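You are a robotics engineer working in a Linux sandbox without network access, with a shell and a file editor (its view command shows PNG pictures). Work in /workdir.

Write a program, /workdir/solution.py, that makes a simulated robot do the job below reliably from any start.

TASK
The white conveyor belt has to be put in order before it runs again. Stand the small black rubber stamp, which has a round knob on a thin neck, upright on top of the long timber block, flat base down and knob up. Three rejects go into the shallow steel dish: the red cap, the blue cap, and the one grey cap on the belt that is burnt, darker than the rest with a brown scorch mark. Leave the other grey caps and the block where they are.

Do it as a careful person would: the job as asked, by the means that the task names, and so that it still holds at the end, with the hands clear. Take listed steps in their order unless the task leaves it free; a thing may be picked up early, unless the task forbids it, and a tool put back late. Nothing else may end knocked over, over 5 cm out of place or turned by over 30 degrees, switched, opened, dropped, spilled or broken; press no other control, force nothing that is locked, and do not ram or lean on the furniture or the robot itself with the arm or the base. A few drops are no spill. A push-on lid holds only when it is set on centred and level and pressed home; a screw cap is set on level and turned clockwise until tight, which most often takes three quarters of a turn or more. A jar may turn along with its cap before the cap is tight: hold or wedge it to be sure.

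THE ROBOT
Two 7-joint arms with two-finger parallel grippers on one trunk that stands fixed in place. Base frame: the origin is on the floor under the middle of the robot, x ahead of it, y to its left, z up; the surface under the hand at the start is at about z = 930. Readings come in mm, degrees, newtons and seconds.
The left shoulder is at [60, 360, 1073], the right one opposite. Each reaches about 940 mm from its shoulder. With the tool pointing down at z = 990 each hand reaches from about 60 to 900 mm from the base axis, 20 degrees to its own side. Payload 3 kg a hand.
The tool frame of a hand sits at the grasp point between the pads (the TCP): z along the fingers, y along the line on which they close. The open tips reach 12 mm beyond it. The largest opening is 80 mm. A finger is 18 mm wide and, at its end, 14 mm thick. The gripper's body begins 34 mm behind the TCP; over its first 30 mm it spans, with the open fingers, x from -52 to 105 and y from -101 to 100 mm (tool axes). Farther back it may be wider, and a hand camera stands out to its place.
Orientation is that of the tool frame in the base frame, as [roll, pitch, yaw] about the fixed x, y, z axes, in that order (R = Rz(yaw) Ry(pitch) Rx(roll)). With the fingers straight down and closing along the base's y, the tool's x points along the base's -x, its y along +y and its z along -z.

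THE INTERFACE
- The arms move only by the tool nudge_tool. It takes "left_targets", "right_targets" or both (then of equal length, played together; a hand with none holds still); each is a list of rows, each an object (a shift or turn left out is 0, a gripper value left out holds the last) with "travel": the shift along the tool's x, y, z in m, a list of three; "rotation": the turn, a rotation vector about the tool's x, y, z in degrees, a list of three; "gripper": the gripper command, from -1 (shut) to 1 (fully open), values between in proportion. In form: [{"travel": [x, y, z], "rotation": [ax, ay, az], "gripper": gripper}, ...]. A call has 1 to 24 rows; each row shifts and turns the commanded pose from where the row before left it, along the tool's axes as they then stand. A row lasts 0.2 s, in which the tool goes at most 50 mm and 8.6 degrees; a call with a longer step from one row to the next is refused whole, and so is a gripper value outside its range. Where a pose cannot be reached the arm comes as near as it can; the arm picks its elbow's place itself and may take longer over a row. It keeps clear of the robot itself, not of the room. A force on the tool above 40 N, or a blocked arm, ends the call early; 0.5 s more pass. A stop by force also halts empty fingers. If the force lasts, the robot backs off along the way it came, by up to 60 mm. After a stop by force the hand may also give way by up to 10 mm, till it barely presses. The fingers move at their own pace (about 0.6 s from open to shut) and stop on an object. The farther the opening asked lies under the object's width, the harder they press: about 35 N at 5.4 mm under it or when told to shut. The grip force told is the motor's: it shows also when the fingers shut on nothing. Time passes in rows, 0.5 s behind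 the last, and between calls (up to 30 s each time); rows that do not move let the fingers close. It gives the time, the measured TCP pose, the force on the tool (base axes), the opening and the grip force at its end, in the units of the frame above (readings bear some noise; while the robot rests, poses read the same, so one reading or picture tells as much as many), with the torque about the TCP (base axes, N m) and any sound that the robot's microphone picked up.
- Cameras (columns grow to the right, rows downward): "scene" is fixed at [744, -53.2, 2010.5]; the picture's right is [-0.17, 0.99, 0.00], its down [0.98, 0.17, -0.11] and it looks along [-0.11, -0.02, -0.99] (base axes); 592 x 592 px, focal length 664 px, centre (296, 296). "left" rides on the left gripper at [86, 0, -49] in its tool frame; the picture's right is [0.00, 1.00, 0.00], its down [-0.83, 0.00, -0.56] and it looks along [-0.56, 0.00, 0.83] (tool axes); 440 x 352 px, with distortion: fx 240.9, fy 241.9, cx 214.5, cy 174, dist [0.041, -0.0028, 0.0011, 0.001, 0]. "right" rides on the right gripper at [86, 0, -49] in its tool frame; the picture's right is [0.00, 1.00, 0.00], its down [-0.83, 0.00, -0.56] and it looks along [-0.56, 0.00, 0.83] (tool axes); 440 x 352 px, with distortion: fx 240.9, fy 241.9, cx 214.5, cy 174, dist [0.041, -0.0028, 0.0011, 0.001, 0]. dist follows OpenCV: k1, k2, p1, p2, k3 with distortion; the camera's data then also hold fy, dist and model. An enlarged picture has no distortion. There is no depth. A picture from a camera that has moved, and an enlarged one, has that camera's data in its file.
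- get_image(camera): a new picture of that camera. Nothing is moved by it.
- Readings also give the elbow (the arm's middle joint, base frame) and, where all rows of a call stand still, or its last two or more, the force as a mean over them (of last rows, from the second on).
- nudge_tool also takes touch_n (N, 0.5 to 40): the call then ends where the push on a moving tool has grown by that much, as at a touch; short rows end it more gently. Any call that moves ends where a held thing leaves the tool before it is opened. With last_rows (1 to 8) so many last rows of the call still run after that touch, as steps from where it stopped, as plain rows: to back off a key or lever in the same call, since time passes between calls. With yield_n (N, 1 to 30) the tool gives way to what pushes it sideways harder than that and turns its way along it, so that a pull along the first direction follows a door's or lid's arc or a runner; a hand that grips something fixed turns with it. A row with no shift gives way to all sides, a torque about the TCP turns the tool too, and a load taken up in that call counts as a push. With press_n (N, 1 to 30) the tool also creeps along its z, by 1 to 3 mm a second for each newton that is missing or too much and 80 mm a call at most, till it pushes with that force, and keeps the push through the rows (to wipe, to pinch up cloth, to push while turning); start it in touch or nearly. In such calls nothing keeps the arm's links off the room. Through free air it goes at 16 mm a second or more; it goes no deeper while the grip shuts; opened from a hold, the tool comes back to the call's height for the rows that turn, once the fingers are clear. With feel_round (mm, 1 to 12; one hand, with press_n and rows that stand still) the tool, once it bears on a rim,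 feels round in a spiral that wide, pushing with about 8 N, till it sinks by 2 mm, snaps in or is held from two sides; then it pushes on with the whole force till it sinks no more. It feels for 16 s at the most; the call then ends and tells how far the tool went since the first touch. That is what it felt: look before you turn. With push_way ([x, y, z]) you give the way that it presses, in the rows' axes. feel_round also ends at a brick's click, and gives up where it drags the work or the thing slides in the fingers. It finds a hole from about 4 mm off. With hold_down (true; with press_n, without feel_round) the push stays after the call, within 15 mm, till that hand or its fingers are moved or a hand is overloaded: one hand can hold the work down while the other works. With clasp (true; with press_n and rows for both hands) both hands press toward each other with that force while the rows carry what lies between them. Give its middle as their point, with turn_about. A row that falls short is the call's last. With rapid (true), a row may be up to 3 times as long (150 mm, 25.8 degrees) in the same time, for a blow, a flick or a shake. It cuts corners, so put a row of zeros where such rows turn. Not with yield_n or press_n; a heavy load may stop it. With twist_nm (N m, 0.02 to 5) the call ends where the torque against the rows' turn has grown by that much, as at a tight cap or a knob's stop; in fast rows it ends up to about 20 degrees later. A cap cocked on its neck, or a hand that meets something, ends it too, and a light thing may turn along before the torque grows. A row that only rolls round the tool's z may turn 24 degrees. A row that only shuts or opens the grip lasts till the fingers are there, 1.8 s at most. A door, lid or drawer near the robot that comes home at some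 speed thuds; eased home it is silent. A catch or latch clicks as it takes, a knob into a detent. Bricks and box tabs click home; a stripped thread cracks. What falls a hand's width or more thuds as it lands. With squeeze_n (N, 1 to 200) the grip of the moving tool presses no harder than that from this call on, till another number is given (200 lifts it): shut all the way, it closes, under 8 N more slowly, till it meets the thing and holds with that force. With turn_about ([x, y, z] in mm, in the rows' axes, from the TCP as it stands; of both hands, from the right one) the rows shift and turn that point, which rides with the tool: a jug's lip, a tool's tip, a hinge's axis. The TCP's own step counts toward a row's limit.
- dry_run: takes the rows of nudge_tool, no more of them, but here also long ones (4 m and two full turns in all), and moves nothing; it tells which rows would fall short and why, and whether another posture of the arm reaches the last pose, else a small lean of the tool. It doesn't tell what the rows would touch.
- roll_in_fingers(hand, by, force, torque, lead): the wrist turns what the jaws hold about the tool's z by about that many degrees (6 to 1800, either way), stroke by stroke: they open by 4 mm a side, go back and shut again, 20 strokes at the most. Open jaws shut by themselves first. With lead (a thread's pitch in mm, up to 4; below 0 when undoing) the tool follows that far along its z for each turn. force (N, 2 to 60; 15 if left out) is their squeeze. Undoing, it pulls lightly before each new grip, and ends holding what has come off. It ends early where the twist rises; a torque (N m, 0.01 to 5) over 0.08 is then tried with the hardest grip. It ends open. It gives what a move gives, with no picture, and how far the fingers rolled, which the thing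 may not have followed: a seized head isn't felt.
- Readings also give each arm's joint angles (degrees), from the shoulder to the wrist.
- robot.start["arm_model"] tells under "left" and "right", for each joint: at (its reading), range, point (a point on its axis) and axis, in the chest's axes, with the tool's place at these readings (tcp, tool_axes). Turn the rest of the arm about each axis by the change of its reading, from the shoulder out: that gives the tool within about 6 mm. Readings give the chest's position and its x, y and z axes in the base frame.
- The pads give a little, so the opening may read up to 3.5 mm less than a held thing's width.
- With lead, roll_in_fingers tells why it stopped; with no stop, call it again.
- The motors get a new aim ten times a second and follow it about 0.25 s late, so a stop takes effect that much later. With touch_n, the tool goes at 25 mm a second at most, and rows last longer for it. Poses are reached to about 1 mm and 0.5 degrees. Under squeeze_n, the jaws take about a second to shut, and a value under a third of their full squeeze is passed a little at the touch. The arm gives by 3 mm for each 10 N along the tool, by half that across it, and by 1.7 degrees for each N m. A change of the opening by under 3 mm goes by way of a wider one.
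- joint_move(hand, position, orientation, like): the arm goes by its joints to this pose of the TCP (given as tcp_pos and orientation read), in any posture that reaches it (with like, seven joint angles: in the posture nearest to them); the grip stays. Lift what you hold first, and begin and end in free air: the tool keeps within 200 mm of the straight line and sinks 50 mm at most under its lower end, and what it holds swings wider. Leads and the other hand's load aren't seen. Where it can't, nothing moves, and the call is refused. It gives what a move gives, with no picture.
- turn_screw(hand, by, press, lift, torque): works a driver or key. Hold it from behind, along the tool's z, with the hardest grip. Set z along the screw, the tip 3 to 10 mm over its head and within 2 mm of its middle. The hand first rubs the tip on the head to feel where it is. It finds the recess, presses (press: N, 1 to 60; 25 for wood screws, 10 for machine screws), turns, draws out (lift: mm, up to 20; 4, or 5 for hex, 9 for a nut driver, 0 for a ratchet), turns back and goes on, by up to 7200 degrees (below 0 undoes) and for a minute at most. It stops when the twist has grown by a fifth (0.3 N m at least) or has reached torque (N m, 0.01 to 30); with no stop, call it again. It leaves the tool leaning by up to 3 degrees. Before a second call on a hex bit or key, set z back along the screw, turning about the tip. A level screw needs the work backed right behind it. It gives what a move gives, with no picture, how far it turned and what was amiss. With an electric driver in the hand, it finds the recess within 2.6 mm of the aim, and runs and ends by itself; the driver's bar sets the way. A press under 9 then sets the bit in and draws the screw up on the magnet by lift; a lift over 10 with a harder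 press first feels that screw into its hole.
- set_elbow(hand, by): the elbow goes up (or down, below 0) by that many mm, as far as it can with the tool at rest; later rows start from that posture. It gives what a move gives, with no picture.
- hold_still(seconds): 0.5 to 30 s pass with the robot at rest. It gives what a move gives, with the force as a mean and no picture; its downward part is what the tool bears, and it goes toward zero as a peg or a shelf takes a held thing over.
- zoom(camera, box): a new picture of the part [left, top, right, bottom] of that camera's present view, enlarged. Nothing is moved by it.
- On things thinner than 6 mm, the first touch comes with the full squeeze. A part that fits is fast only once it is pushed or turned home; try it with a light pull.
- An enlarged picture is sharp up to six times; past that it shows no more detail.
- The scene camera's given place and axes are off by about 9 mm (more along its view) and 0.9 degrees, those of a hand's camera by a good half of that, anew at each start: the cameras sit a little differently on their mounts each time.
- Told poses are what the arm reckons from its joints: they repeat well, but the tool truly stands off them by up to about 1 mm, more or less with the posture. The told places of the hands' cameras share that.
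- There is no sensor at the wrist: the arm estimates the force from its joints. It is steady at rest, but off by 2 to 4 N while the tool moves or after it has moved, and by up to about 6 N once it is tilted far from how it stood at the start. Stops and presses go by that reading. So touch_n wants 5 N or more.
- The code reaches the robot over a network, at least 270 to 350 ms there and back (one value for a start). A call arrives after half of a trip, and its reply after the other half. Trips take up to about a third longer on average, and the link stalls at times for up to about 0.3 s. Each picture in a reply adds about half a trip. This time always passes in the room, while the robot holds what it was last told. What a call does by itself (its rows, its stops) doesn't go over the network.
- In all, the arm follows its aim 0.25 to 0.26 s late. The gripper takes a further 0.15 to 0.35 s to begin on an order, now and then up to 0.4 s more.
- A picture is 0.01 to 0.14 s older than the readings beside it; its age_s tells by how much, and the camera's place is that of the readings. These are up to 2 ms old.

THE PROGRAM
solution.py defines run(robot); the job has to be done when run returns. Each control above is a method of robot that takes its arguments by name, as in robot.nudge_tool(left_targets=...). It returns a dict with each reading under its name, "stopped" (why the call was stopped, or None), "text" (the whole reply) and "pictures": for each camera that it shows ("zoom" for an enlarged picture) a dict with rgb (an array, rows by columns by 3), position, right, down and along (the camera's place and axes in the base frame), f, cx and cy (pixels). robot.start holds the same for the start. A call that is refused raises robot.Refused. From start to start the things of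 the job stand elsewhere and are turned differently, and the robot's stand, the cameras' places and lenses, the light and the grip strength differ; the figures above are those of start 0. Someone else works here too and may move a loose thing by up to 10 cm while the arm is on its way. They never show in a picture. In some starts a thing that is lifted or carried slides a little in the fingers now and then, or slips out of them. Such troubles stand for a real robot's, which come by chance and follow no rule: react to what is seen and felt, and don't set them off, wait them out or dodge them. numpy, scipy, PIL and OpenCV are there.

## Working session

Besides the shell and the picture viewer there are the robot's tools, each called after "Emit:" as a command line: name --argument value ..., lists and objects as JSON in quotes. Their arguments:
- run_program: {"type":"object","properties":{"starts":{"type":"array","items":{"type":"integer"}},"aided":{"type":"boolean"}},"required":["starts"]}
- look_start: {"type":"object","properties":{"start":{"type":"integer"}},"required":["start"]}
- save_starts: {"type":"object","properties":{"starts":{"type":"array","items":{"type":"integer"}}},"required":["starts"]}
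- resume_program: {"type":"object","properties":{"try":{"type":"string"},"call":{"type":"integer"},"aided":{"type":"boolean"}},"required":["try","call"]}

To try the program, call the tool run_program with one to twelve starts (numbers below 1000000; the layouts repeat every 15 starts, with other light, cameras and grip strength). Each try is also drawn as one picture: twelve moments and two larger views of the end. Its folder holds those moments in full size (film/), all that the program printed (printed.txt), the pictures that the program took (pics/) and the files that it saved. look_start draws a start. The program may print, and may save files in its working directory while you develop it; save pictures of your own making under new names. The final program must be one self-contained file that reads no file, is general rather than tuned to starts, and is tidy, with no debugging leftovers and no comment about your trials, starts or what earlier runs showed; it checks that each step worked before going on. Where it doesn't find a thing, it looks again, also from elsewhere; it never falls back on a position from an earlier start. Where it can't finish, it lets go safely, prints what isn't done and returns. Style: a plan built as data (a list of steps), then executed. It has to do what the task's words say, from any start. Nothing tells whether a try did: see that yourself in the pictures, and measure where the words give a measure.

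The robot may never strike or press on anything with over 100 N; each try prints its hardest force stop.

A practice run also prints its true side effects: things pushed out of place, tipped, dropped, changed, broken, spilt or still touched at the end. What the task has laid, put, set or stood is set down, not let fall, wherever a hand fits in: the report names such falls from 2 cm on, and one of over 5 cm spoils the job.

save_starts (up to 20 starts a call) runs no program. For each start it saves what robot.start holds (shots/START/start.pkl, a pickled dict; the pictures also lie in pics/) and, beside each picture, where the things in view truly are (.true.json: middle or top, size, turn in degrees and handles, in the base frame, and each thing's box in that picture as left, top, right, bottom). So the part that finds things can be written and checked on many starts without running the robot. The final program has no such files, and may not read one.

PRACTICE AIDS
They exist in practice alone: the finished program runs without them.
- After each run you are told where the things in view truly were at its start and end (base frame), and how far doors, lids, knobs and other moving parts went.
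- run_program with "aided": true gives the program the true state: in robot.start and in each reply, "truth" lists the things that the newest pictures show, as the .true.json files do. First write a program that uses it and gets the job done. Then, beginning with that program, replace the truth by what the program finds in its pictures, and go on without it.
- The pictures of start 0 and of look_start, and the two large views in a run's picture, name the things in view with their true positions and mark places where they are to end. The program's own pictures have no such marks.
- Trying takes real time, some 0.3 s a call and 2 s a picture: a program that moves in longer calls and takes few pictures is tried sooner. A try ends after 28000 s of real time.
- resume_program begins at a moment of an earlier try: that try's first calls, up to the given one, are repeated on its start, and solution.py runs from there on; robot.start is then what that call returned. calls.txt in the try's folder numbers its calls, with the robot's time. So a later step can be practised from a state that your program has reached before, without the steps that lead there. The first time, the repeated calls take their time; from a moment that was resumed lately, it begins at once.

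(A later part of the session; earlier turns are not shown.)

```bash
cd /workdir/dev; cat p4_rig.py p5_plan.py
```

```text
from p3_vision import *


# ---------------------------------------------------------------- the robot's controls

FREE_PACE, CARRY_PACE, SWEEP_PACE, SLOW_PACE, FINE_PACE = (45.0, 8.0), (28.0, 6.0), (14.0, 4.0), (5.0, 4.0), (1.5, 2.0)
ROWS_A_CALL = 24
LOAD_BALL = balls([[0, 0, 10]], 60.0)


class Mishap(Exception):
    """Something went otherwise than planned, so that it is time to look and plan again."""
    weight = 1


class DeadEnd(Mishap):
    """Looking or planning has come to nothing."""
    weight = 4


class Hindrance(Mishap):
    """A hand could not get to a pose."""
    weight = 2

    def __init__(self, hand, pose, reason):
        super().__init__(f"the {hand} hand cannot go on: {reason}")
        self.hand, self.pose = hand, pose


class Rig:
    """The robot's controls, in terms of poses."""

    def __init__(self, robot):
        self.robot, self.reading = robot, robot.start
        self.arms = {hand: Arm(hand, robot.start) for hand in HANDS}
        self.mounts = {camera: np.zeros(6) for camera in MOUNT_DOUBT}
        self.frames = {camera: np.shape(picture["rgb"])[1::-1] for camera, picture in robot.start["pictures"].items()}

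    def pose(self, hand):
        pose = shift(self.reading[hand + "_tcp_pos"])
        pose[:3, :3] = Rotation.from_euler("xyz", self.reading[hand + "_orientation"], degrees=True).as_matrix()
        return pose

    def joints(self, hand):
        return np.array(self.reading[hand + "_joint angles"])

    def opening(self, hand):
        return self.reading[hand + "_width"]

    @property
    def stopped(self):
        return self.reading["stopped"]

    def rows(self, hand, poses):
        stops = np.concatenate([self.pose(hand)[None], poses])
        return [{"travel": (step[:3, 3] / 1000).tolist(), "rotation": rotation_vector(step).tolist()}
                for step in np.linalg.inv(stops[:-1]) @ stops[1:]]

    def nudge(self, hand, rows, **options):
        self.reading = self.robot.nudge_tool(**{hand + "_targets": rows}, **options)
        return self.stopped

    def reaches(self, hand, poses):
        """Whether the arm can go straight from pose to pose."""
        try:
            return "fall short" not in self.robot.dry_run(**{hand + "_targets": self.rows(hand, poses)})["text"]
        except self.robot.Refused:
            return False

    def feel(self, hand, goal, pace, **options):
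        """Go straight toward the goal, and tell what stopped the hand, if anything did."""
        rows = self.rows(hand, between(self.pose(hand), goal, *pace))
        for first in range(0, len(rows), ROWS_A_CALL):
            if self.nudge(hand, rows[first:first + ROWS_A_CALL], **options):
                break
        return self.stopped

    def check_stop(self, hand, goal):
        if self.stopped and "left the tool" in self.stopped:
            raise Mishap(f"the {hand} hand has lost what it held")
        if self.stopped:
            raise Hindrance(hand, goal, self.stopped)

    def glide(self, hand, goal, pace=FREE_PACE, **options):
        """Go straight to the goal."""
        if max(gap(self.pose(hand), goal)) < 2:
            return
        self.feel(hand, goal, pace, **options)
        self.check_stop(hand, goal)
        distance, angle = gap(self.pose(hand), goal)
        if distance > 12 or angle > 6:
            raise Hindrance(hand, goal, "its aim is out of reach")

    def swing(self, hand, goal, joints):
        """Go by the joints, through free air, to the goal in the given posture, or else to a place just short of it."""
        with warnings.catch_warnings():
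            warnings.simplefilter("ignore")
            angles = Rotation.from_matrix(goal[:3, :3]).as_euler("xyz", degrees=True)
        inward = unit((self.arms[hand].shoulder - goal[:3, 3]) * [1, 1, 0])
        for short in (0, 10, 25, 45, 70):
            with suppress(self.robot.Refused):
                self.reading = self.robot.joint_move(hand=hand, position=(goal[:3, 3] + short * inward).tolist(),
                                                     orientation=angles.tolist(), like=joints.tolist())
                self.check_stop(hand, goal)
                return True
        return False

    def grip(self, hand, opening, **options):
        """Send the fingers to an opening, and tell where they end."""
        self.nudge(hand, [{"gripper": 2 * opening / FULL_OPENING - 1}, {}, {}], **options)
        return self.opening(hand)

    def look(self, camera, box=None):
        if box is None:
            picture = self.robot.get_image(camera=camera)["pictures"][camera]
        else:
            picture = self.robot.zoom(camera=camera, box=box)["pictures"]["zoom"]
        spheres, fingers = [], []
        for hand in HANDS:
            pose, opening = self.pose(hand), self.opening(hand)
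            if hand == camera:
                fingers = [apply(pose, corners(np.subtract(low, 4), np.add(high, 4)))
                           for low, high in finger_boxes(opening)]
            else:
                spheres += [self.arms[hand].link_balls(self.joints(hand)[None])[0],
                            carry(pose, np.vstack([HAND_BALLS, finger_balls(opening), LOAD_BALL]))]
        return View(camera, picture, self.mounts[camera], np.vstack(spheres), fingers)

    def enlarge(self, view, place, field):
        """An enlarged picture, field mm high, of a place that the camera's present view shows."""
        frame = np.array(self.frames[view.camera])
        size = frame * np.clip(field * view.scale(place) / frame[1], 1 / 6, 1)
        corner = np.clip(view.project(place) - size / 2, 0, frame - size)
        return self.look(view.camera, np.r_[corner, corner + size].astype(int).tolist())
from p4_rig import *


# ---------------------------------------------------------------- planning

HOVER, LIFT, FLOOR_GAP, PAD_END, PINCH_DEPTH = 70.0, 30.0, 2.5, 12.0, 9.0
OPENINGS = {"stamp": 42.0, "cap": 54.0, "dish": 30.0}
RELEASE_OPENINGS = {"stamp": 44.0, "cap": 48.0, "dish": 24.0}
LAST_LOOK = {"stamp": HOVER, "cap": HOVER, "dish": 2 * HOVER}
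RELAY_COST = 3.0
ELBOW_ROOM = {"stamp": 60.0, "cap": 60.0, "dish": 100.0}
WAY_ROOM, HOP, WIDE_TURN, BENDS = 16.0, 170.0, 140.0, (0.0, 0.2, -0.2, 0.45, -0.45)
SAFE_LEVEL, SWING = BELT_Z + 230, 50.0
STAMP_ROOM = ((-110, -25, BLOCK_SIZE[2]), (110, 25, BLOCK_SIZE[2] + 80))
HANDY_SPOT = np.array([570.0, 0.0, BELT_Z])
CAMERA_PLACE, CAMERA_SLANT = np.array([86.0, 0.0, -49.0]), 34.2


def lack(value, least, plenty):
    """A cost: none from plenty on, 1 at least, and endless under that."""
    return np.where(value < least, np.inf, (np.maximum(plenty - value, 0) / (plenty - least)) ** 2)


def crowding(places, others):
    """For each place and each other one, the cost of having caps at both."""
    return lack(np.linalg.norm((places[:, None] - others)[..., :2], axis=2), 2 * CAP_RADIUS, 52)


def outlook(costs, pair_costs, count):
    """For each place, the least cost at which so many more can be chosen along with it."""
    if count == 0:
        return np.zeros(len(costs))
    return np.array([(left + outlook(left, pair_costs, count - 1)).min() for left in costs + pair_costs])


def hand_pose(place, heading, lean):
    """A hand that points down and leans toward the heading, which is also the way that its camera looks."""
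    return shift(place) @ turn(Z, heading) @ turn(Y, -np.asarray(lean, float)) @ turn(Y, 180)


def backed(poses, distance=HOVER):
    return poses @ shift(-distance * Z)


def lifted(poses, height=LIFT):
    return shift(height * Z) @ poses


def wall_pinch(around, side, slant, depth=PINCH_DEPTH):
    """Tool poses, in the dish's frame, that pinch its wall; the slant is a lean along the rim."""
    wall = shift([DISH_RADIUS - 1, 0, DISH_HEIGHT]) @ turn(Y, DISH_FLARE) @ DOWN @ shift(np.multiply.outer(depth, Z))
    return turn(Z, around) @ wall @ turn(Z, 90 * side) @ turn(Y, slant)


def skin_balls(shape):
    return balls(np.vstack(SHAPES[shape]))


@dataclass
class Move:
    """How one hand takes a thing, and in what pose it leaves it at the goal."""
    hand: str
    goal: str
    grasp: np.ndarray
    rest: np.ndarray
    cost: float


class Planner:
    def __init__(self, arms, world):
        self.arms, self.world = arms, world
        self.hindered = {hand: [] for hand in arms}
        self.reserved = np.empty((0, 3))

    def shunned(self, hand, poses):
        """A cost for poses like those at which the hand has been hindered."""
        costs = np.zeros(len(poses))
        for pose in self.hindered[hand]:
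            near = np.linalg.norm(poses[:, :3, 3] - pose[:3, 3], axis=1) < 2 * HOVER
            costs += 4 * near * (np.linalg.norm(rotation_vector(pose[:3, :3].T @ poses[:, :3, :3]), axis=1) < 30)
        return costs

    def strain(self, hand, poses, costs, opening, held=None):
        """Add to the costs how tight each pose is for the hand and the arm; also gives the postures."""
        arm, clearance = self.arms[hand], self.world.clearance
        joints = np.zeros((len(poses), 7))
        hovering = backed(poses, LAST_LOOK[shape_of(held)] if held else HOVER)
        slack = np.min([arm.slack(stage) for stage in (poses, hovering, lifted(poses))], axis=0)
        costs = costs + 2 * lack(slack, 3, 40) + self.shunned(hand, poses)
        fingers = finger_balls(opening)
        whole = np.vstack([HAND_BALLS, fingers])
        tests = (lambda at: 3 * lack(clearance(carry(at, fingers), [held], floor_slack=30), 1.5, 14),
                 lambda at: 3 * lack(clearance(carry(at, HAND_BALLS), [held]), 3, 22),
                 lambda at: lack(clearance(carry(backed(at, HOVER / 2), whole), [held]), 3, 10))
        for test in tests:
            alive = np.isfinite(costs)
            if alive.any():
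                costs[alive] += test(poses[alive])
        alive = np.isfinite(costs)
        if alive.any():
            joints[alive], more = self.postures(hand, poses[alive])
            costs[alive] += more
        return costs, joints

    def postures(self, hand, poses):
        """The arm's postures for tool poses, and how tight each is for its joints and links."""
        arm = self.arms[hand]
        joints, reached = arm.solve(poses)
        links = arm.link_balls(joints)
        return joints, (np.where(reached, 0, np.inf) + lack(arm.freedom(joints), 6, 30)
                        + lack(self.world.clearance(links, guard=RAIL_HEIGHT), 0, 30)
                        + lack(self.world.clearance(links[:, 3:]), -20, 30).clip(max=1) * 2)

    @staticmethod
    def grasps(thing):
        """Tool poses that take hold of a thing, their costs, and a label that is the same for like holds."""
        if thing.shape == "stamp":
            spin, lean, flip = grid(np.arange(0, 360, 5), np.arange(-48, 79, 6), [0, 180])
            poses = thing.pose @ shift(KNOB_HEIGHT * Z) @ turn(Z, spin) @ turn(Y, 90 + lean) @ turn(Z, flip)
            costs = 6 * poses[:, 2, 1] ** 2 + lack(-poses[:, 2, 2], 0.15, 0.5) + ((lean - 22) / 50) ** 2
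            labels = lean + flip
        elif thing.shape == "dish":
            around, side, slant = grid(np.arange(0, 360, 10), [-1, 1], [-30, -15, 0, 15, 30])
            return thing.pose @ wall_pinch(around, side, slant), (slant / 30) ** 2, around // 30 + 12 * side
        else:
            heading, labels = grid(np.arange(0, 360, 10), np.arange(-42, 43, 7))
            poses, costs = hand_pose(np.tile(thing.place, (len(heading), 1)), heading, labels), (labels / 30) ** 2
        wide = OPENINGS[thing.shape] / 2 + 14
        tips = apply(poses, corners((-9, -wide, PAD_END), (9, wide, PAD_END)))
        rise = np.maximum(thing.floor + FLOOR_GAP - tips[..., 2].min(axis=1), 0)
        upward = poses[:, 2, :3] * [1, 0, 1]
        offset = upward * (rise / np.maximum((upward ** 2).sum(axis=1), 1e-3))[:, None]
        return poses @ shift(offset), costs + 2 * lack(PAD_END + offset[:, 2], 3, 9), labels

    def holds(self, name):
        """The feasible holds on a thing as (cost, hand, tool pose, posture), the best first."""
        thing = self.world.things[name]
        poses, costs, labels = self.grasps(thing)
        options = []
        for hand in HANDS:
            totals, joints = self.strain(hand, poses, costs, OPENINGS[thing.shape], name)
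            bests = {np.where(labels == label, totals, np.inf).argmin() for label in np.unique(labels)}
            options += [(totals[best], hand, poses[best], joints[best]) for best in bests if np.isfinite(totals[best])]
        return sorted(options, key=lambda option: option[0])

    def lies_past_block(self, name):
        """Whether the arm that fetches a thing would pass where the stamp is to stand."""
        for _, hand, grasp, joints in self.holds(name)[:1]:
            arm = np.vstack([self.arms[hand].link_balls(joints[None])[0], carry(grasp, HAND_BALLS)])
            arm = carry(np.linalg.inv(self.world.things["block"].pose), arm)
            return bool((box_distance(arm[:, :3], *STAMP_ROOM) - arm[:, 3]).min() < 20)
        return False

    def spots_on_block(self):
        """Upright poses along the block's top, and their costs."""
        along, yaw = grid(np.arange(-90, 91, 30), np.arange(0, 360, 10))
        poses = self.world.things["block"].pose @ shift(np.outer(along, X) + BLOCK_SIZE[2] * Z) @ turn(Z, yaw)
        return poses, (along / 80) ** 2 + 1.5 * np.sin(np.radians(yaw)) ** 2

    def access(self, name, places):
        """How hard it is, at best, to set a cap down at each of the places."""
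        spot, heading, lean = grid(np.arange(len(places)), np.arange(0, 360, 30), [-28, 0, 28])
        poses = hand_pose(places[spot.astype(int)] + 15 * Z, heading, lean)
        costs = [self.strain(hand, poses, (lean / 30) ** 2, RELEASE_OPENINGS["cap"], name)[0] for hand in HANDS]
        return np.min(costs, axis=0).reshape(len(places), -1).min(axis=1)

    def spots_in_dish(self, name):
        """Free places in the dish, best those that leave handy ones for the caps to come; failing all, on top."""
        world, middle = self.world, np.r_[self.world.things["dish"].place[:2], DISH_FLOOR]
        places = middle + np.vstack([ring(33, 0, 12), ring(20, 0, 6)])
        others = [world.things[other].place for other in world.caps_in_dish() if other != name]
        costs = crowding(places, np.reshape(others, (-1, 3))).sum(axis=1) + np.repeat([0.0, 0.7], [12, 6])
        to_come = len(REJECTS) - 1 - len(others)
        if to_come:
            later = outlook(costs + self.access(name, places), crowding(places, places), to_come).clip(max=99)
            costs += (later - later.min()).clip(max=8)
        places, costs = np.vstack([places, middle + ring(20, CAP_HEIGHT, 6)]), np.r_[costs, np.full(6, 12.0)]
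        spot, yaw = grid(np.arange(len(places)), np.arange(0, 360, 20))
        return shift(places[spot.astype(int)]) @ turn(Z, yaw), costs[spot.astype(int)]

    def spots_on_belt(self, name):
        """Free places that both hands reach with ease, clear of the reserved ones and of the dish's home."""
        world, least = self.world, ELBOW_ROOM[shape_of(name)]
        places = HANDY_SPOT + np.column_stack(grid(np.arange(-100, 151, 50), np.arange(-200, 201, 50), [0]))
        kept = [*self.reserved, *([] if name == "dish" or world.dish_home is None else [world.dish_home[:3, 3]])]
        room = np.min([world.clearance(balls(places + 20 * Z)[:, None], [name], floor_slack=999),
                       *(np.linalg.norm(places - place, axis=1) - DISH_RADIUS for place in kept)], axis=0)
        costs = ((places - HANDY_SPOT) ** 2).sum(axis=1) / 150 ** 2 + 4 * lack(room, least, least + 80)
        best, yaw = grid(np.argsort(costs)[:10], np.arange(0, 360, 20))
        return shift(places[best.astype(int)]) @ turn(Z, yaw), costs[best.astype(int)]

    def spots_at_home(self):
        """The dish's poses in its own place, if that is free; the less turned the better."""
        yaw, home = np.arange(-180, 180, 10), self.world.dish_home
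        room = self.world.clearance(balls([home[:3, 3] + 20 * Z], DISH_RADIUS)[None], ["dish"], 999, guard=-999)[0]
        return home @ turn(Z, yaw), (yaw / 20) ** 2 + lack(room, -5, 0)

    def rests(self, name, goal):
        """Poses in which a thing may be left at the goal, and their costs."""
        if goal in ("block", "home"):
            return self.spots_on_block() if goal == "block" else self.spots_at_home()
        thing = self.world.things[name]
        spots, costs = self.spots_in_dish(name) if goal == "dish" else self.spots_on_belt(name)
        return spots @ shift(-thing.place * [1, 1, 0] - thing.floor * Z) @ thing.pose, costs

    def release(self, name, rests, hand, hold, joints):
        """The best tool pose for letting go in one of the rests, and its cost; hold is the thing's pose in the tool."""
        poses = rests[0] @ np.linalg.inv(hold)
        costs, postures = self.strain(hand, poses, rests[1], RELEASE_OPENINGS[shape_of(name)], name)
        costs += (np.abs(postures - joints).max(axis=1) / 150) ** 2
        return poses[costs.argmin()], costs.min()

    def move(self, name, goal):
        """The best way to bring a thing to the goal in one go, or None."""
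        rests, best = self.rests(name, goal), None
        for cost, hand, grasp, joints in self.holds(name):
            if best is None or cost + rests[1].min() < best.cost:
                hold = np.linalg.inv(grasp) @ self.world.things[name].pose
                release, more = self.release(name, rests, hand, hold, joints)
                if cost + more < (np.inf if best is None else best.cost):
                    best = Move(hand, goal, grasp, release @ hold, cost + more)
        return best

    def next_move(self, name, goal):
        """The move to the goal or, where two moves are much the easier, to a handier place on the belt; or None."""
        direct = self.move(name, goal)
        relay = None if direct and direct.cost < RELAY_COST else self.move(name, "belt")
        if relay is None:
            return direct
        thing = self.world.things[name]
        self.world.things[name] = replace(thing, pose=relay.rest, floor=BELT_Z)
        onward = self.move(name, goal)
        self.world.things[name] = thing
        if onward and (direct is None or relay.cost + onward.cost + RELAY_COST < direct.cost):
            return relay
        return direct

    def raised(self, hand, pose, rise):
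        """The pose lifted by so much, and drawn in as far as the arm's length asks."""
        arm = self.arms[hand]
        if rise <= 0:
            return pose
        inward = unit((arm.shoulder - pose[:3, 3]) * [1, 1, 0])
        options = shift(np.outer(np.arange(0, 400, 5), inward) + rise * Z) @ pose
        return options[np.argmax(arm.slack(options) > min(20, arm.slack(pose)))]

    def aloft(self, hand, pose, spheres):
        """The pose raised till the spheres and the wrist stand above everything on the belt."""
        return self.raised(hand, pose, SAFE_LEVEL - lowest(carry(pose, np.vstack([spheres, WRIST_BALL]))))

    def routes(self, hand, start, goal, spheres, skip):
        """Clear ways of straight legs from start to goal, the lowest first; some bend round what stands between.

        Halfway through a wide turn the tool faces as the joints would have it, so that the wrist is not wound up.
        """
        arm, ends = self.arms[hand], np.array([start, goal])
        tightest = self.world.clearance(carry(ends, spheres), skip).min() - 1
        aside, wide = np.cross(Z, goal[:3, 3] - start[:3, 3]), gap(start, goal)[1] > WIDE_TURN
        facing = arm.forward(arm.solve(ends)[0].mean(axis=0)[None])[0][0] if wide else partway(start, goal, [0.5])[0]
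        for height, bend in product(np.arange(ends[:, 2, 3].min(), BELT_Z + 400, 15), BENDS):
            first, last = (self.raised(hand, end, height - end[2, 3]) for end in ends)
            middle = shift((first[:3, 3] + last[:3, 3]) / 2 + bend * aside - facing[:3, 3]) @ facing
            if bend and (np.linalg.norm(aside) < 160 or arm.slack(middle) < 10):
                continue
            stops = [start, first, *([middle] if bend or wide else []), last, goal]
            legs = [between(a, b, 15, 6) for a, b in zip(stops, stops[1:])]
            steps = np.arange(sum(map(len, legs[1:-1])))
            from_ends = np.pad(np.minimum(steps + 1, steps[::-1]), (len(legs[0]), len(legs[-1])))
            room = self.world.clearance(carry(np.concatenate(legs), spheres), skip)
            if np.all(room > np.minimum(tightest + 3 * from_ends, WAY_ROOM)):
                yield np.array(stops[1:])

    def spares_arm(self, hand, joints, stops):
        """Whether the arm's links stay clear as it follows the tool from a posture straight from stop to stop."""
        arm, postures = self.arms[hand], [joints]
        stops = [arm.forward(joints[None])[0][0], *stops]
        for pose in np.concatenate([between(a, b, 60, 15) for a, b in zip(stops, stops[1:])]):
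            postures.append(arm.solve(pose[None], postures[-1], 15)[0][0])
        room = self.world.clearance(arm.link_balls(np.array(postures)), guard=RAIL_HEIGHT)
        return room.min() > min(room[0], 0) - 5

    def doorstep(self, start, goal, spheres, skip):
        """A clear pose, still at the start's height, from which it is only a hop to a far goal; or None."""
        way = (goal[:3, 3] - start[:3, 3]) * [1, 1, 0]
        if np.linalg.norm(way) < HOP + 60:
            return None
        pose = shift(start[:3, 3] + way - HOP * unit(way) - goal[:3, 3]) @ goal
        return pose if self.world.clearance(carry(pose, spheres), skip) > WAY_ROOM else None

    def flight(self, hand, joints, goal, spheres):
        """Poses and postures, a short swing apart, that lead aloft from a posture to a place over the goal."""
        arm, over = self.arms[hand], self.aloft(hand, goal, spheres)
        last = arm.solve(over[None], arm.solve(goal[None])[0])[0][0]
        way = np.linspace(joints, last, 2 + int(np.abs(last - joints).max() / SWING))[1:]
        poses = np.array([*(self.aloft(hand, pose, spheres) for pose in arm.forward(way)[0][:-1]), over])
        return poses, arm.solve(poses, way)[0]

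    def viewpoints(self, place, distance):
        """Hands and poses from which a hand's camera sees a place, each from another side, the best first."""
        far, slant, heading = grid(distance * np.array([1, 1.3, 1.7]), [10, 25, 40, 55], np.arange(0, 360, 15))
        poses = (hand_pose(np.tile(place, (len(far), 1)), heading, slant - CAMERA_SLANT)
                 @ shift(-CAMERA_PLACE - np.outer(far, turn(Y, -CAMERA_SLANT)[:3, 2])))
        room = self.world.clearance(carry(poses, np.vstack([HAND_BALLS, finger_balls(FULL_OPENING)])))
        costs = (slant / 35) ** 2 + 2 * (far / distance - 1) + lack(room, 30, 60)
        costs[self.world.hidden(place, apply(poses, CAMERA_PLACE[None])[:, 0], 4)] = np.inf
        totals = np.array([self.strain(hand, poses, costs, FULL_OPENING)[0] for hand in HANDS])
        while np.isfinite(totals.min()):
            hand, best = np.unravel_index(totals.argmin(), totals.shape)
            yield HANDS[hand], poses[best]
            totals[:, np.cos(np.radians(heading - heading[best])) > 0.4] = np.inf
```

```bash
cd /workdir/dev; cat p7_job.py
```

```text
from p6_rake import *


# ---------------------------------------------------------------- doing the job

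PARK = ((330, 540, 1320), 0, 0)
LOOKOUTS = (((660, 20, 1210), 60, -8), ((560, 130, 1270), -10, -10), ((700, 190, 1250), -90, -10),
            ((800, 90, 1250), -175, -30), ((520, 420, 1230), 170, -20))
WIDTHS = {"stamp": (22.0, 35.0), "cap": (15.0, 44.0), "dish": (1.2, 12.0)}
SEATING = {"stamp": 5.0, "cap": 5.0, "dish": 9.0}
SLIDES = {"stamp": 2.0, "cap": 5.0, "dish": 5.0}
ARRIVAL_HEIGHTS = {"block": LIFT, "dish": 45.0, "belt": LIFT, "home": LIFT}
LANDMARKS = ("block", "stamp", "red cap", "blue cap")
LEAST_SCORCH = 20.0
LANE_WIDTH = 110.0
ATTEMPTS, PATIENCE = 30, 16


def mirrored(hand, place, heading, lean):
    side = 1.0 if hand == "left" else -1.0
    return hand_pose(np.multiply(place, [1, side, 1]), side * heading, lean)


def unmoved(before, now, slack):
    """Whether two sightings of a thing agree within so many mm and degrees; a block's two ends are alike."""
    ends = (0, 180) if before.shape == "block" else (0,)
    return before.rest == now.rest and any(max(gap(before.pose @ turn(Z, end), now.pose)) < slack for end in ends)


def unreachable(name):
    raise DeadEnd(f"no hand can take hold of the {name} and bring it where it has to go")


@dataclass
class Load:
    """What a hand holds: its name, its pose in the tool's frame, and the fingers' opening on it."""
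    hand: str
    name: str
    hold: np.ndarray
    width: float


class Worker:
    def __init__(self, robot):
        self.rig, self.world = Rig(robot), World()
        self.planner = RakePlanner(self.rig.arms, self.world)
        self.load = None
        self.mislaid = set()
        self.dish_borrowed = False

    # ---- getting about

    def carried(self, hand):
        return self.load.name if self.load and self.load.hand == hand else None

    def bulk(self, hand):
        """Spheres, in the tool's frame, that cover a hand and what it holds."""
        load = [carry(self.load.hold, skin_balls(shape_of(self.load.name)))] if self.carried(hand) else []
        return np.vstack([HAND_BALLS, finger_balls(self.rig.opening(hand)), *load])

    def travel(self, hand, goal, onward=()):
        """Bring the hand to the goal: low and straight for a short way or with a load, else aloft by the joints."""
        rig, name = self.rig, self.carried(hand)
        self.park(HANDS[1 - HANDS.index(hand)])
        start = rig.pose(hand)
        distance, angle = gap(start, goal)
        if name or (distance < 160 and angle < 50):
            for route in islice(self.planner.routes(hand, start, goal, self.bulk(hand), [name]), 6):
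                stops = np.array([*route, *onward])
                if self.planner.spares_arm(hand, rig.joints(hand), stops) and rig.reaches(hand, stops):
                    for stop in route:
                        rig.glide(hand, stop, CARRY_PACE if name else FREE_PACE)
                    return
        self.fly(hand, goal)

    def fly(self, hand, goal):
        rig, bulk = self.rig, self.bulk(hand)
        pace = CARRY_PACE if self.carried(hand) else FREE_PACE
        rig.glide(hand, self.planner.aloft(hand, rig.pose(hand), bulk), pace)
        poses, postures = self.planner.flight(hand, rig.joints(hand), goal, bulk)
        for pose, joints in zip(poses, postures):
            if not rig.swing(hand, pose, joints):
                rig.glide(hand, pose, pace)
        rig.glide(hand, poses[-1], pace)
        rig.glide(hand, goal, pace)

    def park(self, hand):
        if gap(self.rig.pose(hand), mirrored(hand, *PARK))[0] > 20:
            self.fly(hand, mirrored(hand, *PARK))

    def stow(self):
        for hand in HANDS:
            self.park(hand)

    # ---- looking

    def views_from(self, posts):
        """A picture from each of the hands' posts that can be got to."""
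        for hand, pose in posts:
            try:
                self.travel(hand, pose)
            except Hindrance as hindrance:
                print(f"A view is left out, as {hindrance}")
            else:
                yield self.rig.look(hand)

    def overviews(self):
        """Pictures of the whole belt: from the scene camera, then from each hand at its lookouts."""
        self.stow()
        yield self.rig.look("scene")
        yield from self.views_from((hand, mirrored(hand, *lookout)) for hand, lookout in product(HANDS, LOOKOUTS))

    def close_ups(self, place, distance=230.0):
        """Pictures of one place, each from another side."""
        return self.views_from(self.planner.viewpoints(place, distance))

    def survey(self):
        """Find the things and the belt's edges, and learn how the cameras sit."""
        world, sightings = self.world, []
        views = list(self.overviews())
        for name in LANDMARKS:
            found = [(view, thing) for view in views for thing in view.find(name, world)[:1]]
            if found:
                best = max((thing for _, thing in found),
                           key=lambda one: one.quality + sum(two.quality for _, two in found if apart(one, two) < 20))
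                world.things[name] = best
                sightings += [(view, name, thing) for view, thing in found
                              if apart(thing, best) < (70 if view.camera == "scene" else 30)]
        if "block" not in world.things:
            raise DeadEnd("the block is not seen")
        self.rig.mounts, poses = calibrate(sightings, world.things, self.rig.mounts)
        for name, pose in poses.items():
            world.things[name].pose = pose
        for view in views:
            view.set_mount(self.rig.mounts[view.camera])
            view.mask_robot()
        dishes = [dish for view in views for dish in view.find_dish(world)]
        if dishes:
            self.note_dish(max(dishes, key=lambda dish: dish.quality))
        world.low, world.high = belt_edges(views, world)
        world.greys = grey_caps(views, world)

    def pick_out_burnt_cap(self):
        """Look closely at the grey caps, the darkest first, till one shows the scorch mark."""
        world = self.world
        self.stow()
        scene = self.rig.look("scene")
        doubtful = list(world.greys)
        for cap in world.greys:
            if any(cap is other for other in doubtful) and scene.sees(cap.place + ring(25, 0, 8), world).all():
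                close = self.rig.enlarge(scene, cap.place, 170)
                doubtful = [other for other in doubtful if not close.sees(other.place + ring(25, 0, 8), world).all()]
                if self.spot("burnt cap", close):
                    return
        for cap in doubtful + world.greys:
            view = next(self.close_ups(cap.place), None)
            if view and self.spot("burnt cap", self.rig.enlarge(view, cap.place, 120)):
                return
        raise DeadEnd("no grey cap shows a scorch mark")

    def burnt_caps(self, view):
        """What may be the burnt cap in a picture: a scorched cap, or once that was seen, a grey one in its place."""
        world, last = self.world, self.world.things.get("burnt cap")
        caps = [cap for cap in view.find("grey cap", world) if not world.in_dish(cap.place)]
        found = sorted((cap for cap in caps if view.scorch(cap) > LEAST_SCORCH), key=view.scorch, reverse=True)
        if last:
            leeway = 60 if "burnt cap" in self.mislaid else 20
            found += [cap for cap in caps
                      if apart(cap, last) < leeway and all(apart(cap, grey) > 25 for grey in world.greys)]
            if world.in_dish(last.place) or "burnt cap" in self.mislaid:
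                found += view.find_grey_in_dish(world) if "dish" in world.things else []
        return found

    def note_dish(self, dish):
        """Take in a sighting of the dish. Its home, and the caps in it, go along where someone else has moved it."""
        world, last = self.world, self.world.things.get("dish")
        if last and apart(last, dish) < 15 and dish.quality < last.quality - 0.1 and "dish" not in self.mislaid:
            return
        if last is None or (apart(last, dish) > 20 and not self.dish_borrowed):
            world.dish_home = dish.pose
            for name in world.caps_in_dish():
                world.things[name].pose = shift(dish.place - last.place) @ world.things[name].pose
        world.things["dish"] = dish
        self.dish_borrowed &= max(gap(world.dish_home, dish.pose)) > 20

    def spot(self, name, view):
        """Take a thing's place from a picture, if the picture shows it."""
        world = self.world
        if name == "dish":
            found = view.find_dish(world)
        else:
            found = self.burnt_caps(view) if name == "burnt cap" else view.find(name, world)
        if not found:
            return False
        if name == "dish":
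            self.note_dish(found[0])
        else:
            world.things[name] = found[0]
        if name == "burnt cap":
            world.greys = [grey for grey in world.greys if apart(grey, found[0]) > 20]
        self.mislaid.discard(name)
        return True

    def search(self, name):
        """Look for a thing where it was last known, then all over the belt."""
        last = self.world.things.get(name)
        near = islice(self.close_ups(last.place + 10 * Z, 300.0), 2) if last and name != "block" else []
        if not any(self.spot(name, view) for view in chain(near, self.overviews())):
            self.mislaid.add(name)
            raise DeadEnd(f"the {name} is not found")

    def locate(self, *names):
        for name in names:
            if name not in self.world.things or name in self.mislaid:
                self.search(name)

    def stays(self, name, hand, slack):
        """Look at a thing again, from a hand that hovers there if it can, and tell whether it is where it was.

        A hand with a load does not go searching: the load is to be put down first.
        """
        before, hover = self.world.things[name], self.rig.pose(hand)
        if name == "block" and not self.rig.look("scene").belies(before):
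            return True
        if name == "block" or not any(self.spot(name, self.rig.look(camera)) for camera in (hand, "scene")):
            if self.load:
                self.mislaid.add(name)
                raise Hindrance(hand, hover, f"the {name} is not seen where it was")
            self.search(name)
            if unmoved(before, self.world.things[name], slack):
                self.travel(hand, hover)
        return unmoved(before, self.world.things[name], slack)

    # ---- handling

    def take(self, name, move):
        """Grip and lift a thing. Tells False, with nothing touched, where it lies otherwise than planned for."""
        rig, hand, planned = self.rig, move.hand, self.world.things[name]
        rig.grip(hand, OPENINGS[planned.shape])
        self.travel(hand, backed(move.grasp, LAST_LOOK[planned.shape]), [move.grasp])
        if not self.stays(name, hand, 10):
            return False
        hold = np.linalg.inv(move.grasp) @ planned.pose
        grasp = self.world.things[name].pose @ np.linalg.inv(hold)
        self.mislaid.add(name)
        rig.glide(hand, backed(grasp, 30), CARRY_PACE)
        rig.glide(hand, grasp, SLOW_PACE, touch_n=10)
        width = rig.grip(hand, 0)
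        least, most = WIDTHS[planned.shape]
        if not least < width < most:
            raise Mishap(f"the fingers shut to {width:.0f} mm on the {name}")
        self.load = Load(hand, name, hold, width)
        self.dish_borrowed |= name == "dish"
        rig.glide(hand, lifted(grasp), SLOW_PACE)
        self.check_hold()
        return True

    def check_hold(self, may_slide=False):
        load = self.load
        before, load.width = load.width, self.rig.opening(load.hand)
        if load.width < 1.2:
            self.lose_track()
            raise Mishap(f"the {load.name} has slipped out of the fingers")
        if abs(load.width - before) > SLIDES[shape_of(load.name)] and not may_slide:
            raise Mishap(f"the {load.name} has slid in the fingers")

    def lose_track(self):
        load, self.load = self.load, None
        thing, held = self.world.things[load.name], self.rig.pose(load.hand) @ load.hold
        thing.pose = shift((held[:3, 3] - thing.place) * [1, 1, 0]) @ thing.pose
        if load.name == "dish":
            thing.pose = shift(thing.place) @ turn(Z, twist(held))

    def deliver(self, goal):
        """Carry the held thing to the goal, see that the goal has not moved, and set the thing down there."""
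        rig, planner, load = self.rig, self.planner, self.load
        for _ in range(3):
            release, cost = planner.release(load.name, planner.rests(load.name, goal), load.hand, load.hold,
                                            rig.joints(load.hand))
            if not np.isfinite(cost):
                break
            hover = planner.raised(load.hand, release, ARRIVAL_HEIGHTS[goal])
            doorstep = planner.doorstep(rig.pose(load.hand), hover, self.bulk(load.hand), [load.name])
            if goal == "dish" and doorstep is not None:
                self.travel(load.hand, doorstep, [hover])
                self.check_hold()
            self.travel(load.hand, hover, [lifted(release), release])
            self.check_hold(may_slide=goal == "dish")
            if goal in ("belt", "home") or self.stays(goal, load.hand, 6):
                return self.set_down(release, goal)
        raise DeadEnd(f"there is no way to leave the {load.name} at the {goal}")

    def put_aside(self):
        """Put down what is held: the dish in its own place if the hand can, and anything else on a free spot."""
        if self.load.name == "dish":
            with suppress(DeadEnd):
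                return self.deliver("home")
        self.deliver("belt")

    def set_down(self, release, goal):
        """Lower the held thing till it is felt to stand, let go, and draw the hand back."""
        rig, load = self.rig, self.load
        rig.glide(load.hand, lifted(release), CARRY_PACE)
        force = SEATING[shape_of(load.name)]
        rig.feel(load.hand, lifted(release, 8), SLOW_PACE, touch_n=force + 3)
        touched = rig.feel(load.hand, lifted(release, -14), FINE_PACE, touch_n=force)
        self.check_hold(may_slide=goal != "block")
        if not touched and goal == "block":
            rig.glide(load.hand, lifted(release), SLOW_PACE)
            self.mislaid.add(goal)
            raise Mishap(f"the {load.name} meets no {goal}")
        self.world.things[load.name].pose = release @ load.hold
        self.let_go(load.hand, RELEASE_OPENINGS[shape_of(load.name)])

    def let_go(self, hand, opening):
        self.rig.grip(hand, opening)
        self.load, pose = None, self.rig.pose(hand)
        self.rig.glide(hand, backed(pose, 30), SLOW_PACE)
        self.rig.glide(hand, backed(pose), CARRY_PACE)

    def recover(self):
        """After a mishap: put down what a hand still holds, and draw low hands back."""
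        rig = self.rig
        for _ in range(3):
            with suppress(Exception):
                if self.load:
                    self.check_hold()
                    self.put_aside()
        if self.load:
            pose = rig.pose(self.load.hand)
            rig.feel(self.load.hand, lifted(pose, BELT_Z - pose[2, 3]), SLOW_PACE, touch_n=6)
            self.lose_track()
        for hand in HANDS:
            if rig.pose(hand)[2, 3] < SAFE_LEVEL - 20:
                with suppress(Mishap):
                    self.let_go(hand, min(rig.opening(hand) + 20, FULL_OPENING))

    def carry_out(self, name, move):
        """Make a move and see where the thing ends. Tells False where the thing had been moved beforehand."""
        if not self.take(name, move):
            return False
        self.deliver(move.goal)
        if not self.spot(name, self.rig.look(move.hand)):
            self.search(name)
        return True

    def make_way(self, name):
        """Bring a cap forward while there is no stamp on the block for the arm to sweep off."""
        self.locate("block", name)
        move = self.planner.lies_past_block(name) and self.planner.move(name, "belt")
        return not move or self.carry_out(name, move)

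    def arrived(self, name, goal):
        thing = self.world.things[name]
        if goal == "dish":
            return bool(self.world.in_dish(thing.place))
        return thing.rest == "standing" and thing.floor == BLOCK_TOP

    def bring(self, name, goal):
        """One try at bringing a thing to its goal, or nearer to it; tells whether it is seen to be there."""
        self.locate(goal, name)
        if not self.arrived(name, goal):
            move = self.planner.next_move(name, goal)
            if move:
                self.carry_out(name, move)
            elif name == "stamp":
                self.rake()
            else:
                unreachable(name)
        return self.arrived(name, goal)

    # ---- raking

    def clear_away(self, places):
        """Move the rejects that lie near these places to free spots, and tell whether any was moved."""
        self.planner.reserved, moved = places, False
        for name in REJECTS:
            cap = self.world.things.get(name)
            near = cap and np.linalg.norm(cap.place - places, axis=1).min() < LANE_WIDTH
            move = near and self.planner.move(name, "belt")
            moved |= bool(move and self.carry_out(name, move))
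        return moved

    def rake(self):
        """Clear the stamp's way, sweep it nearer with the empty dish, and see where things then lie."""
        world, planner = self.world, self.planner
        place = world.things["stamp"].place
        if self.clear_away(place[None]):
            return
        self.locate("dish")
        if world.caps_in_dish():
            raise DeadEnd("the stamp lies out of reach, and the dish is no longer free to serve as a rake")
        stroke = planner.best_stroke()
        if stroke is None:
            raise DeadEnd("the stamp lies out of reach, even for the dish as a rake")
        self.clear_away(stroke.lane)
        fetch = planner.fetch(stroke)
        if fetch is None:
            self.carry_out("dish", planner.move("dish", "belt") or unreachable("dish"))
            fetch = planner.fetch(stroke) or unreachable("dish")
        gate = planner.gate(stroke)
        if self.take("dish", fetch):
            self.sweep(stroke, gate)
            self.put_aside()
            self.stow()
            scene = self.rig.look("scene")
            for name in ("block", *MOVABLE):
                self.spot(name, scene)

    def sweep(self, stroke, gate):
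        """Pass the dish low over the stamp, dip it in behind and, unless it has met something, draw it along."""
        rig, planner, hand, stamp = self.rig, self.planner, stroke.hand, self.world.things["stamp"]
        self.travel(hand, gate, [planner.swung_up(stroke, stroke.start), stroke.start])
        self.check_hold()
        self.mislaid |= {"stamp", "block"}
        rig.feel(hand, planner.swung_up(stroke, stroke.start), CARRY_PACE)
        if not rig.stopped:
            rig.feel(hand, stroke.start, SLOW_PACE, touch_n=12)
        self.check_hold()
        dipped = rig.pose(hand)
        if gap(dipped, stroke.start)[0] < 12:
            rig.feel(hand, shift(stroke.way) @ dipped, SWEEP_PACE)
            stamp.pose = shift((rig.pose(hand) - dipped)[:3, 3] * [1, 1, 0]) @ stamp.pose
            self.check_hold()
            rig.glide(hand, shift(-8 * unit(stroke.way)) @ rig.pose(hand), SLOW_PACE)
        rig.glide(hand, planner.swung_up(stroke, rig.pose(hand)), CARRY_PACE)
        rig.glide(hand, gate, CARRY_PACE)
        self.check_hold()

    def return_dish(self):
        """One try at putting the dish back, if it has served as a rake; tells whether it is seen to be in its place."""
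        self.locate("dish")
        if self.dish_borrowed:
            self.carry_out("dish", self.planner.next_move("dish", "home") or unreachable("dish"))
        return not self.dish_borrowed

    def review(self):
        """Look at all four things again, so that any that is out of place is fetched once more."""
        self.stow()
        scene = self.rig.look("scene")
        for name in ("dish", "stamp", *REJECTS):
            thing = self.world.things.get(name)
            seen = thing is not None and scene.sees(thing.place[None]).all()
            if not (seen and self.spot(name, self.rig.enlarge(scene, thing.place, 240))):
                self.mislaid.add(name)


@dataclass
class Step:
    what: str
    action: object
    arguments: tuple = ()


TIDYING = [
    Step("stand the stamp on the block", Worker.bring, ("stamp", "block")),
    Step("leave the dish in its place", Worker.return_dish),
    *(Step(f"put the {name} into the dish", Worker.bring, (name, "dish")) for name in REJECTS),
]
PLAN = [
    Step("survey the belt", Worker.survey),
    Step("pick out the burnt cap", Worker.pick_out_burnt_cap),
    *(Step(f"have the {name} on the near side of the block", Worker.make_way, (name,)) for name in REJECTS),
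    *TIDYING,
    Step("look the work over", Worker.review),
    *TIDYING,
    Step("draw the hands clear", Worker.stow),
]


def execute(worker, step):
    """Try a step till it works, and tell whether it did. A step that has more to do tells False."""
    patience = PATIENCE
    for _ in range(ATTEMPTS):
        try:
            if step.action(worker, *step.arguments) in (True, None):
                return True
        except Exception as trouble:
            print(f"Trying to {step.what}: {trouble}")
            if isinstance(trouble, Hindrance):
                worker.planner.hindered[trouble.hand].append(trouble.pose)
            with suppress(Exception):
                worker.recover()
            patience -= getattr(trouble, "weight", DeadEnd.weight)
            if patience <= 0:
                break
    return False


def run(robot):
    worker = Worker(robot)
    done = {step.what: execute(worker, step) for step in PLAN}
    undone = [what for what, worked in done.items() if not worked]
    print("Not done: " + "; ".join(undone) if undone else "All done.")
```

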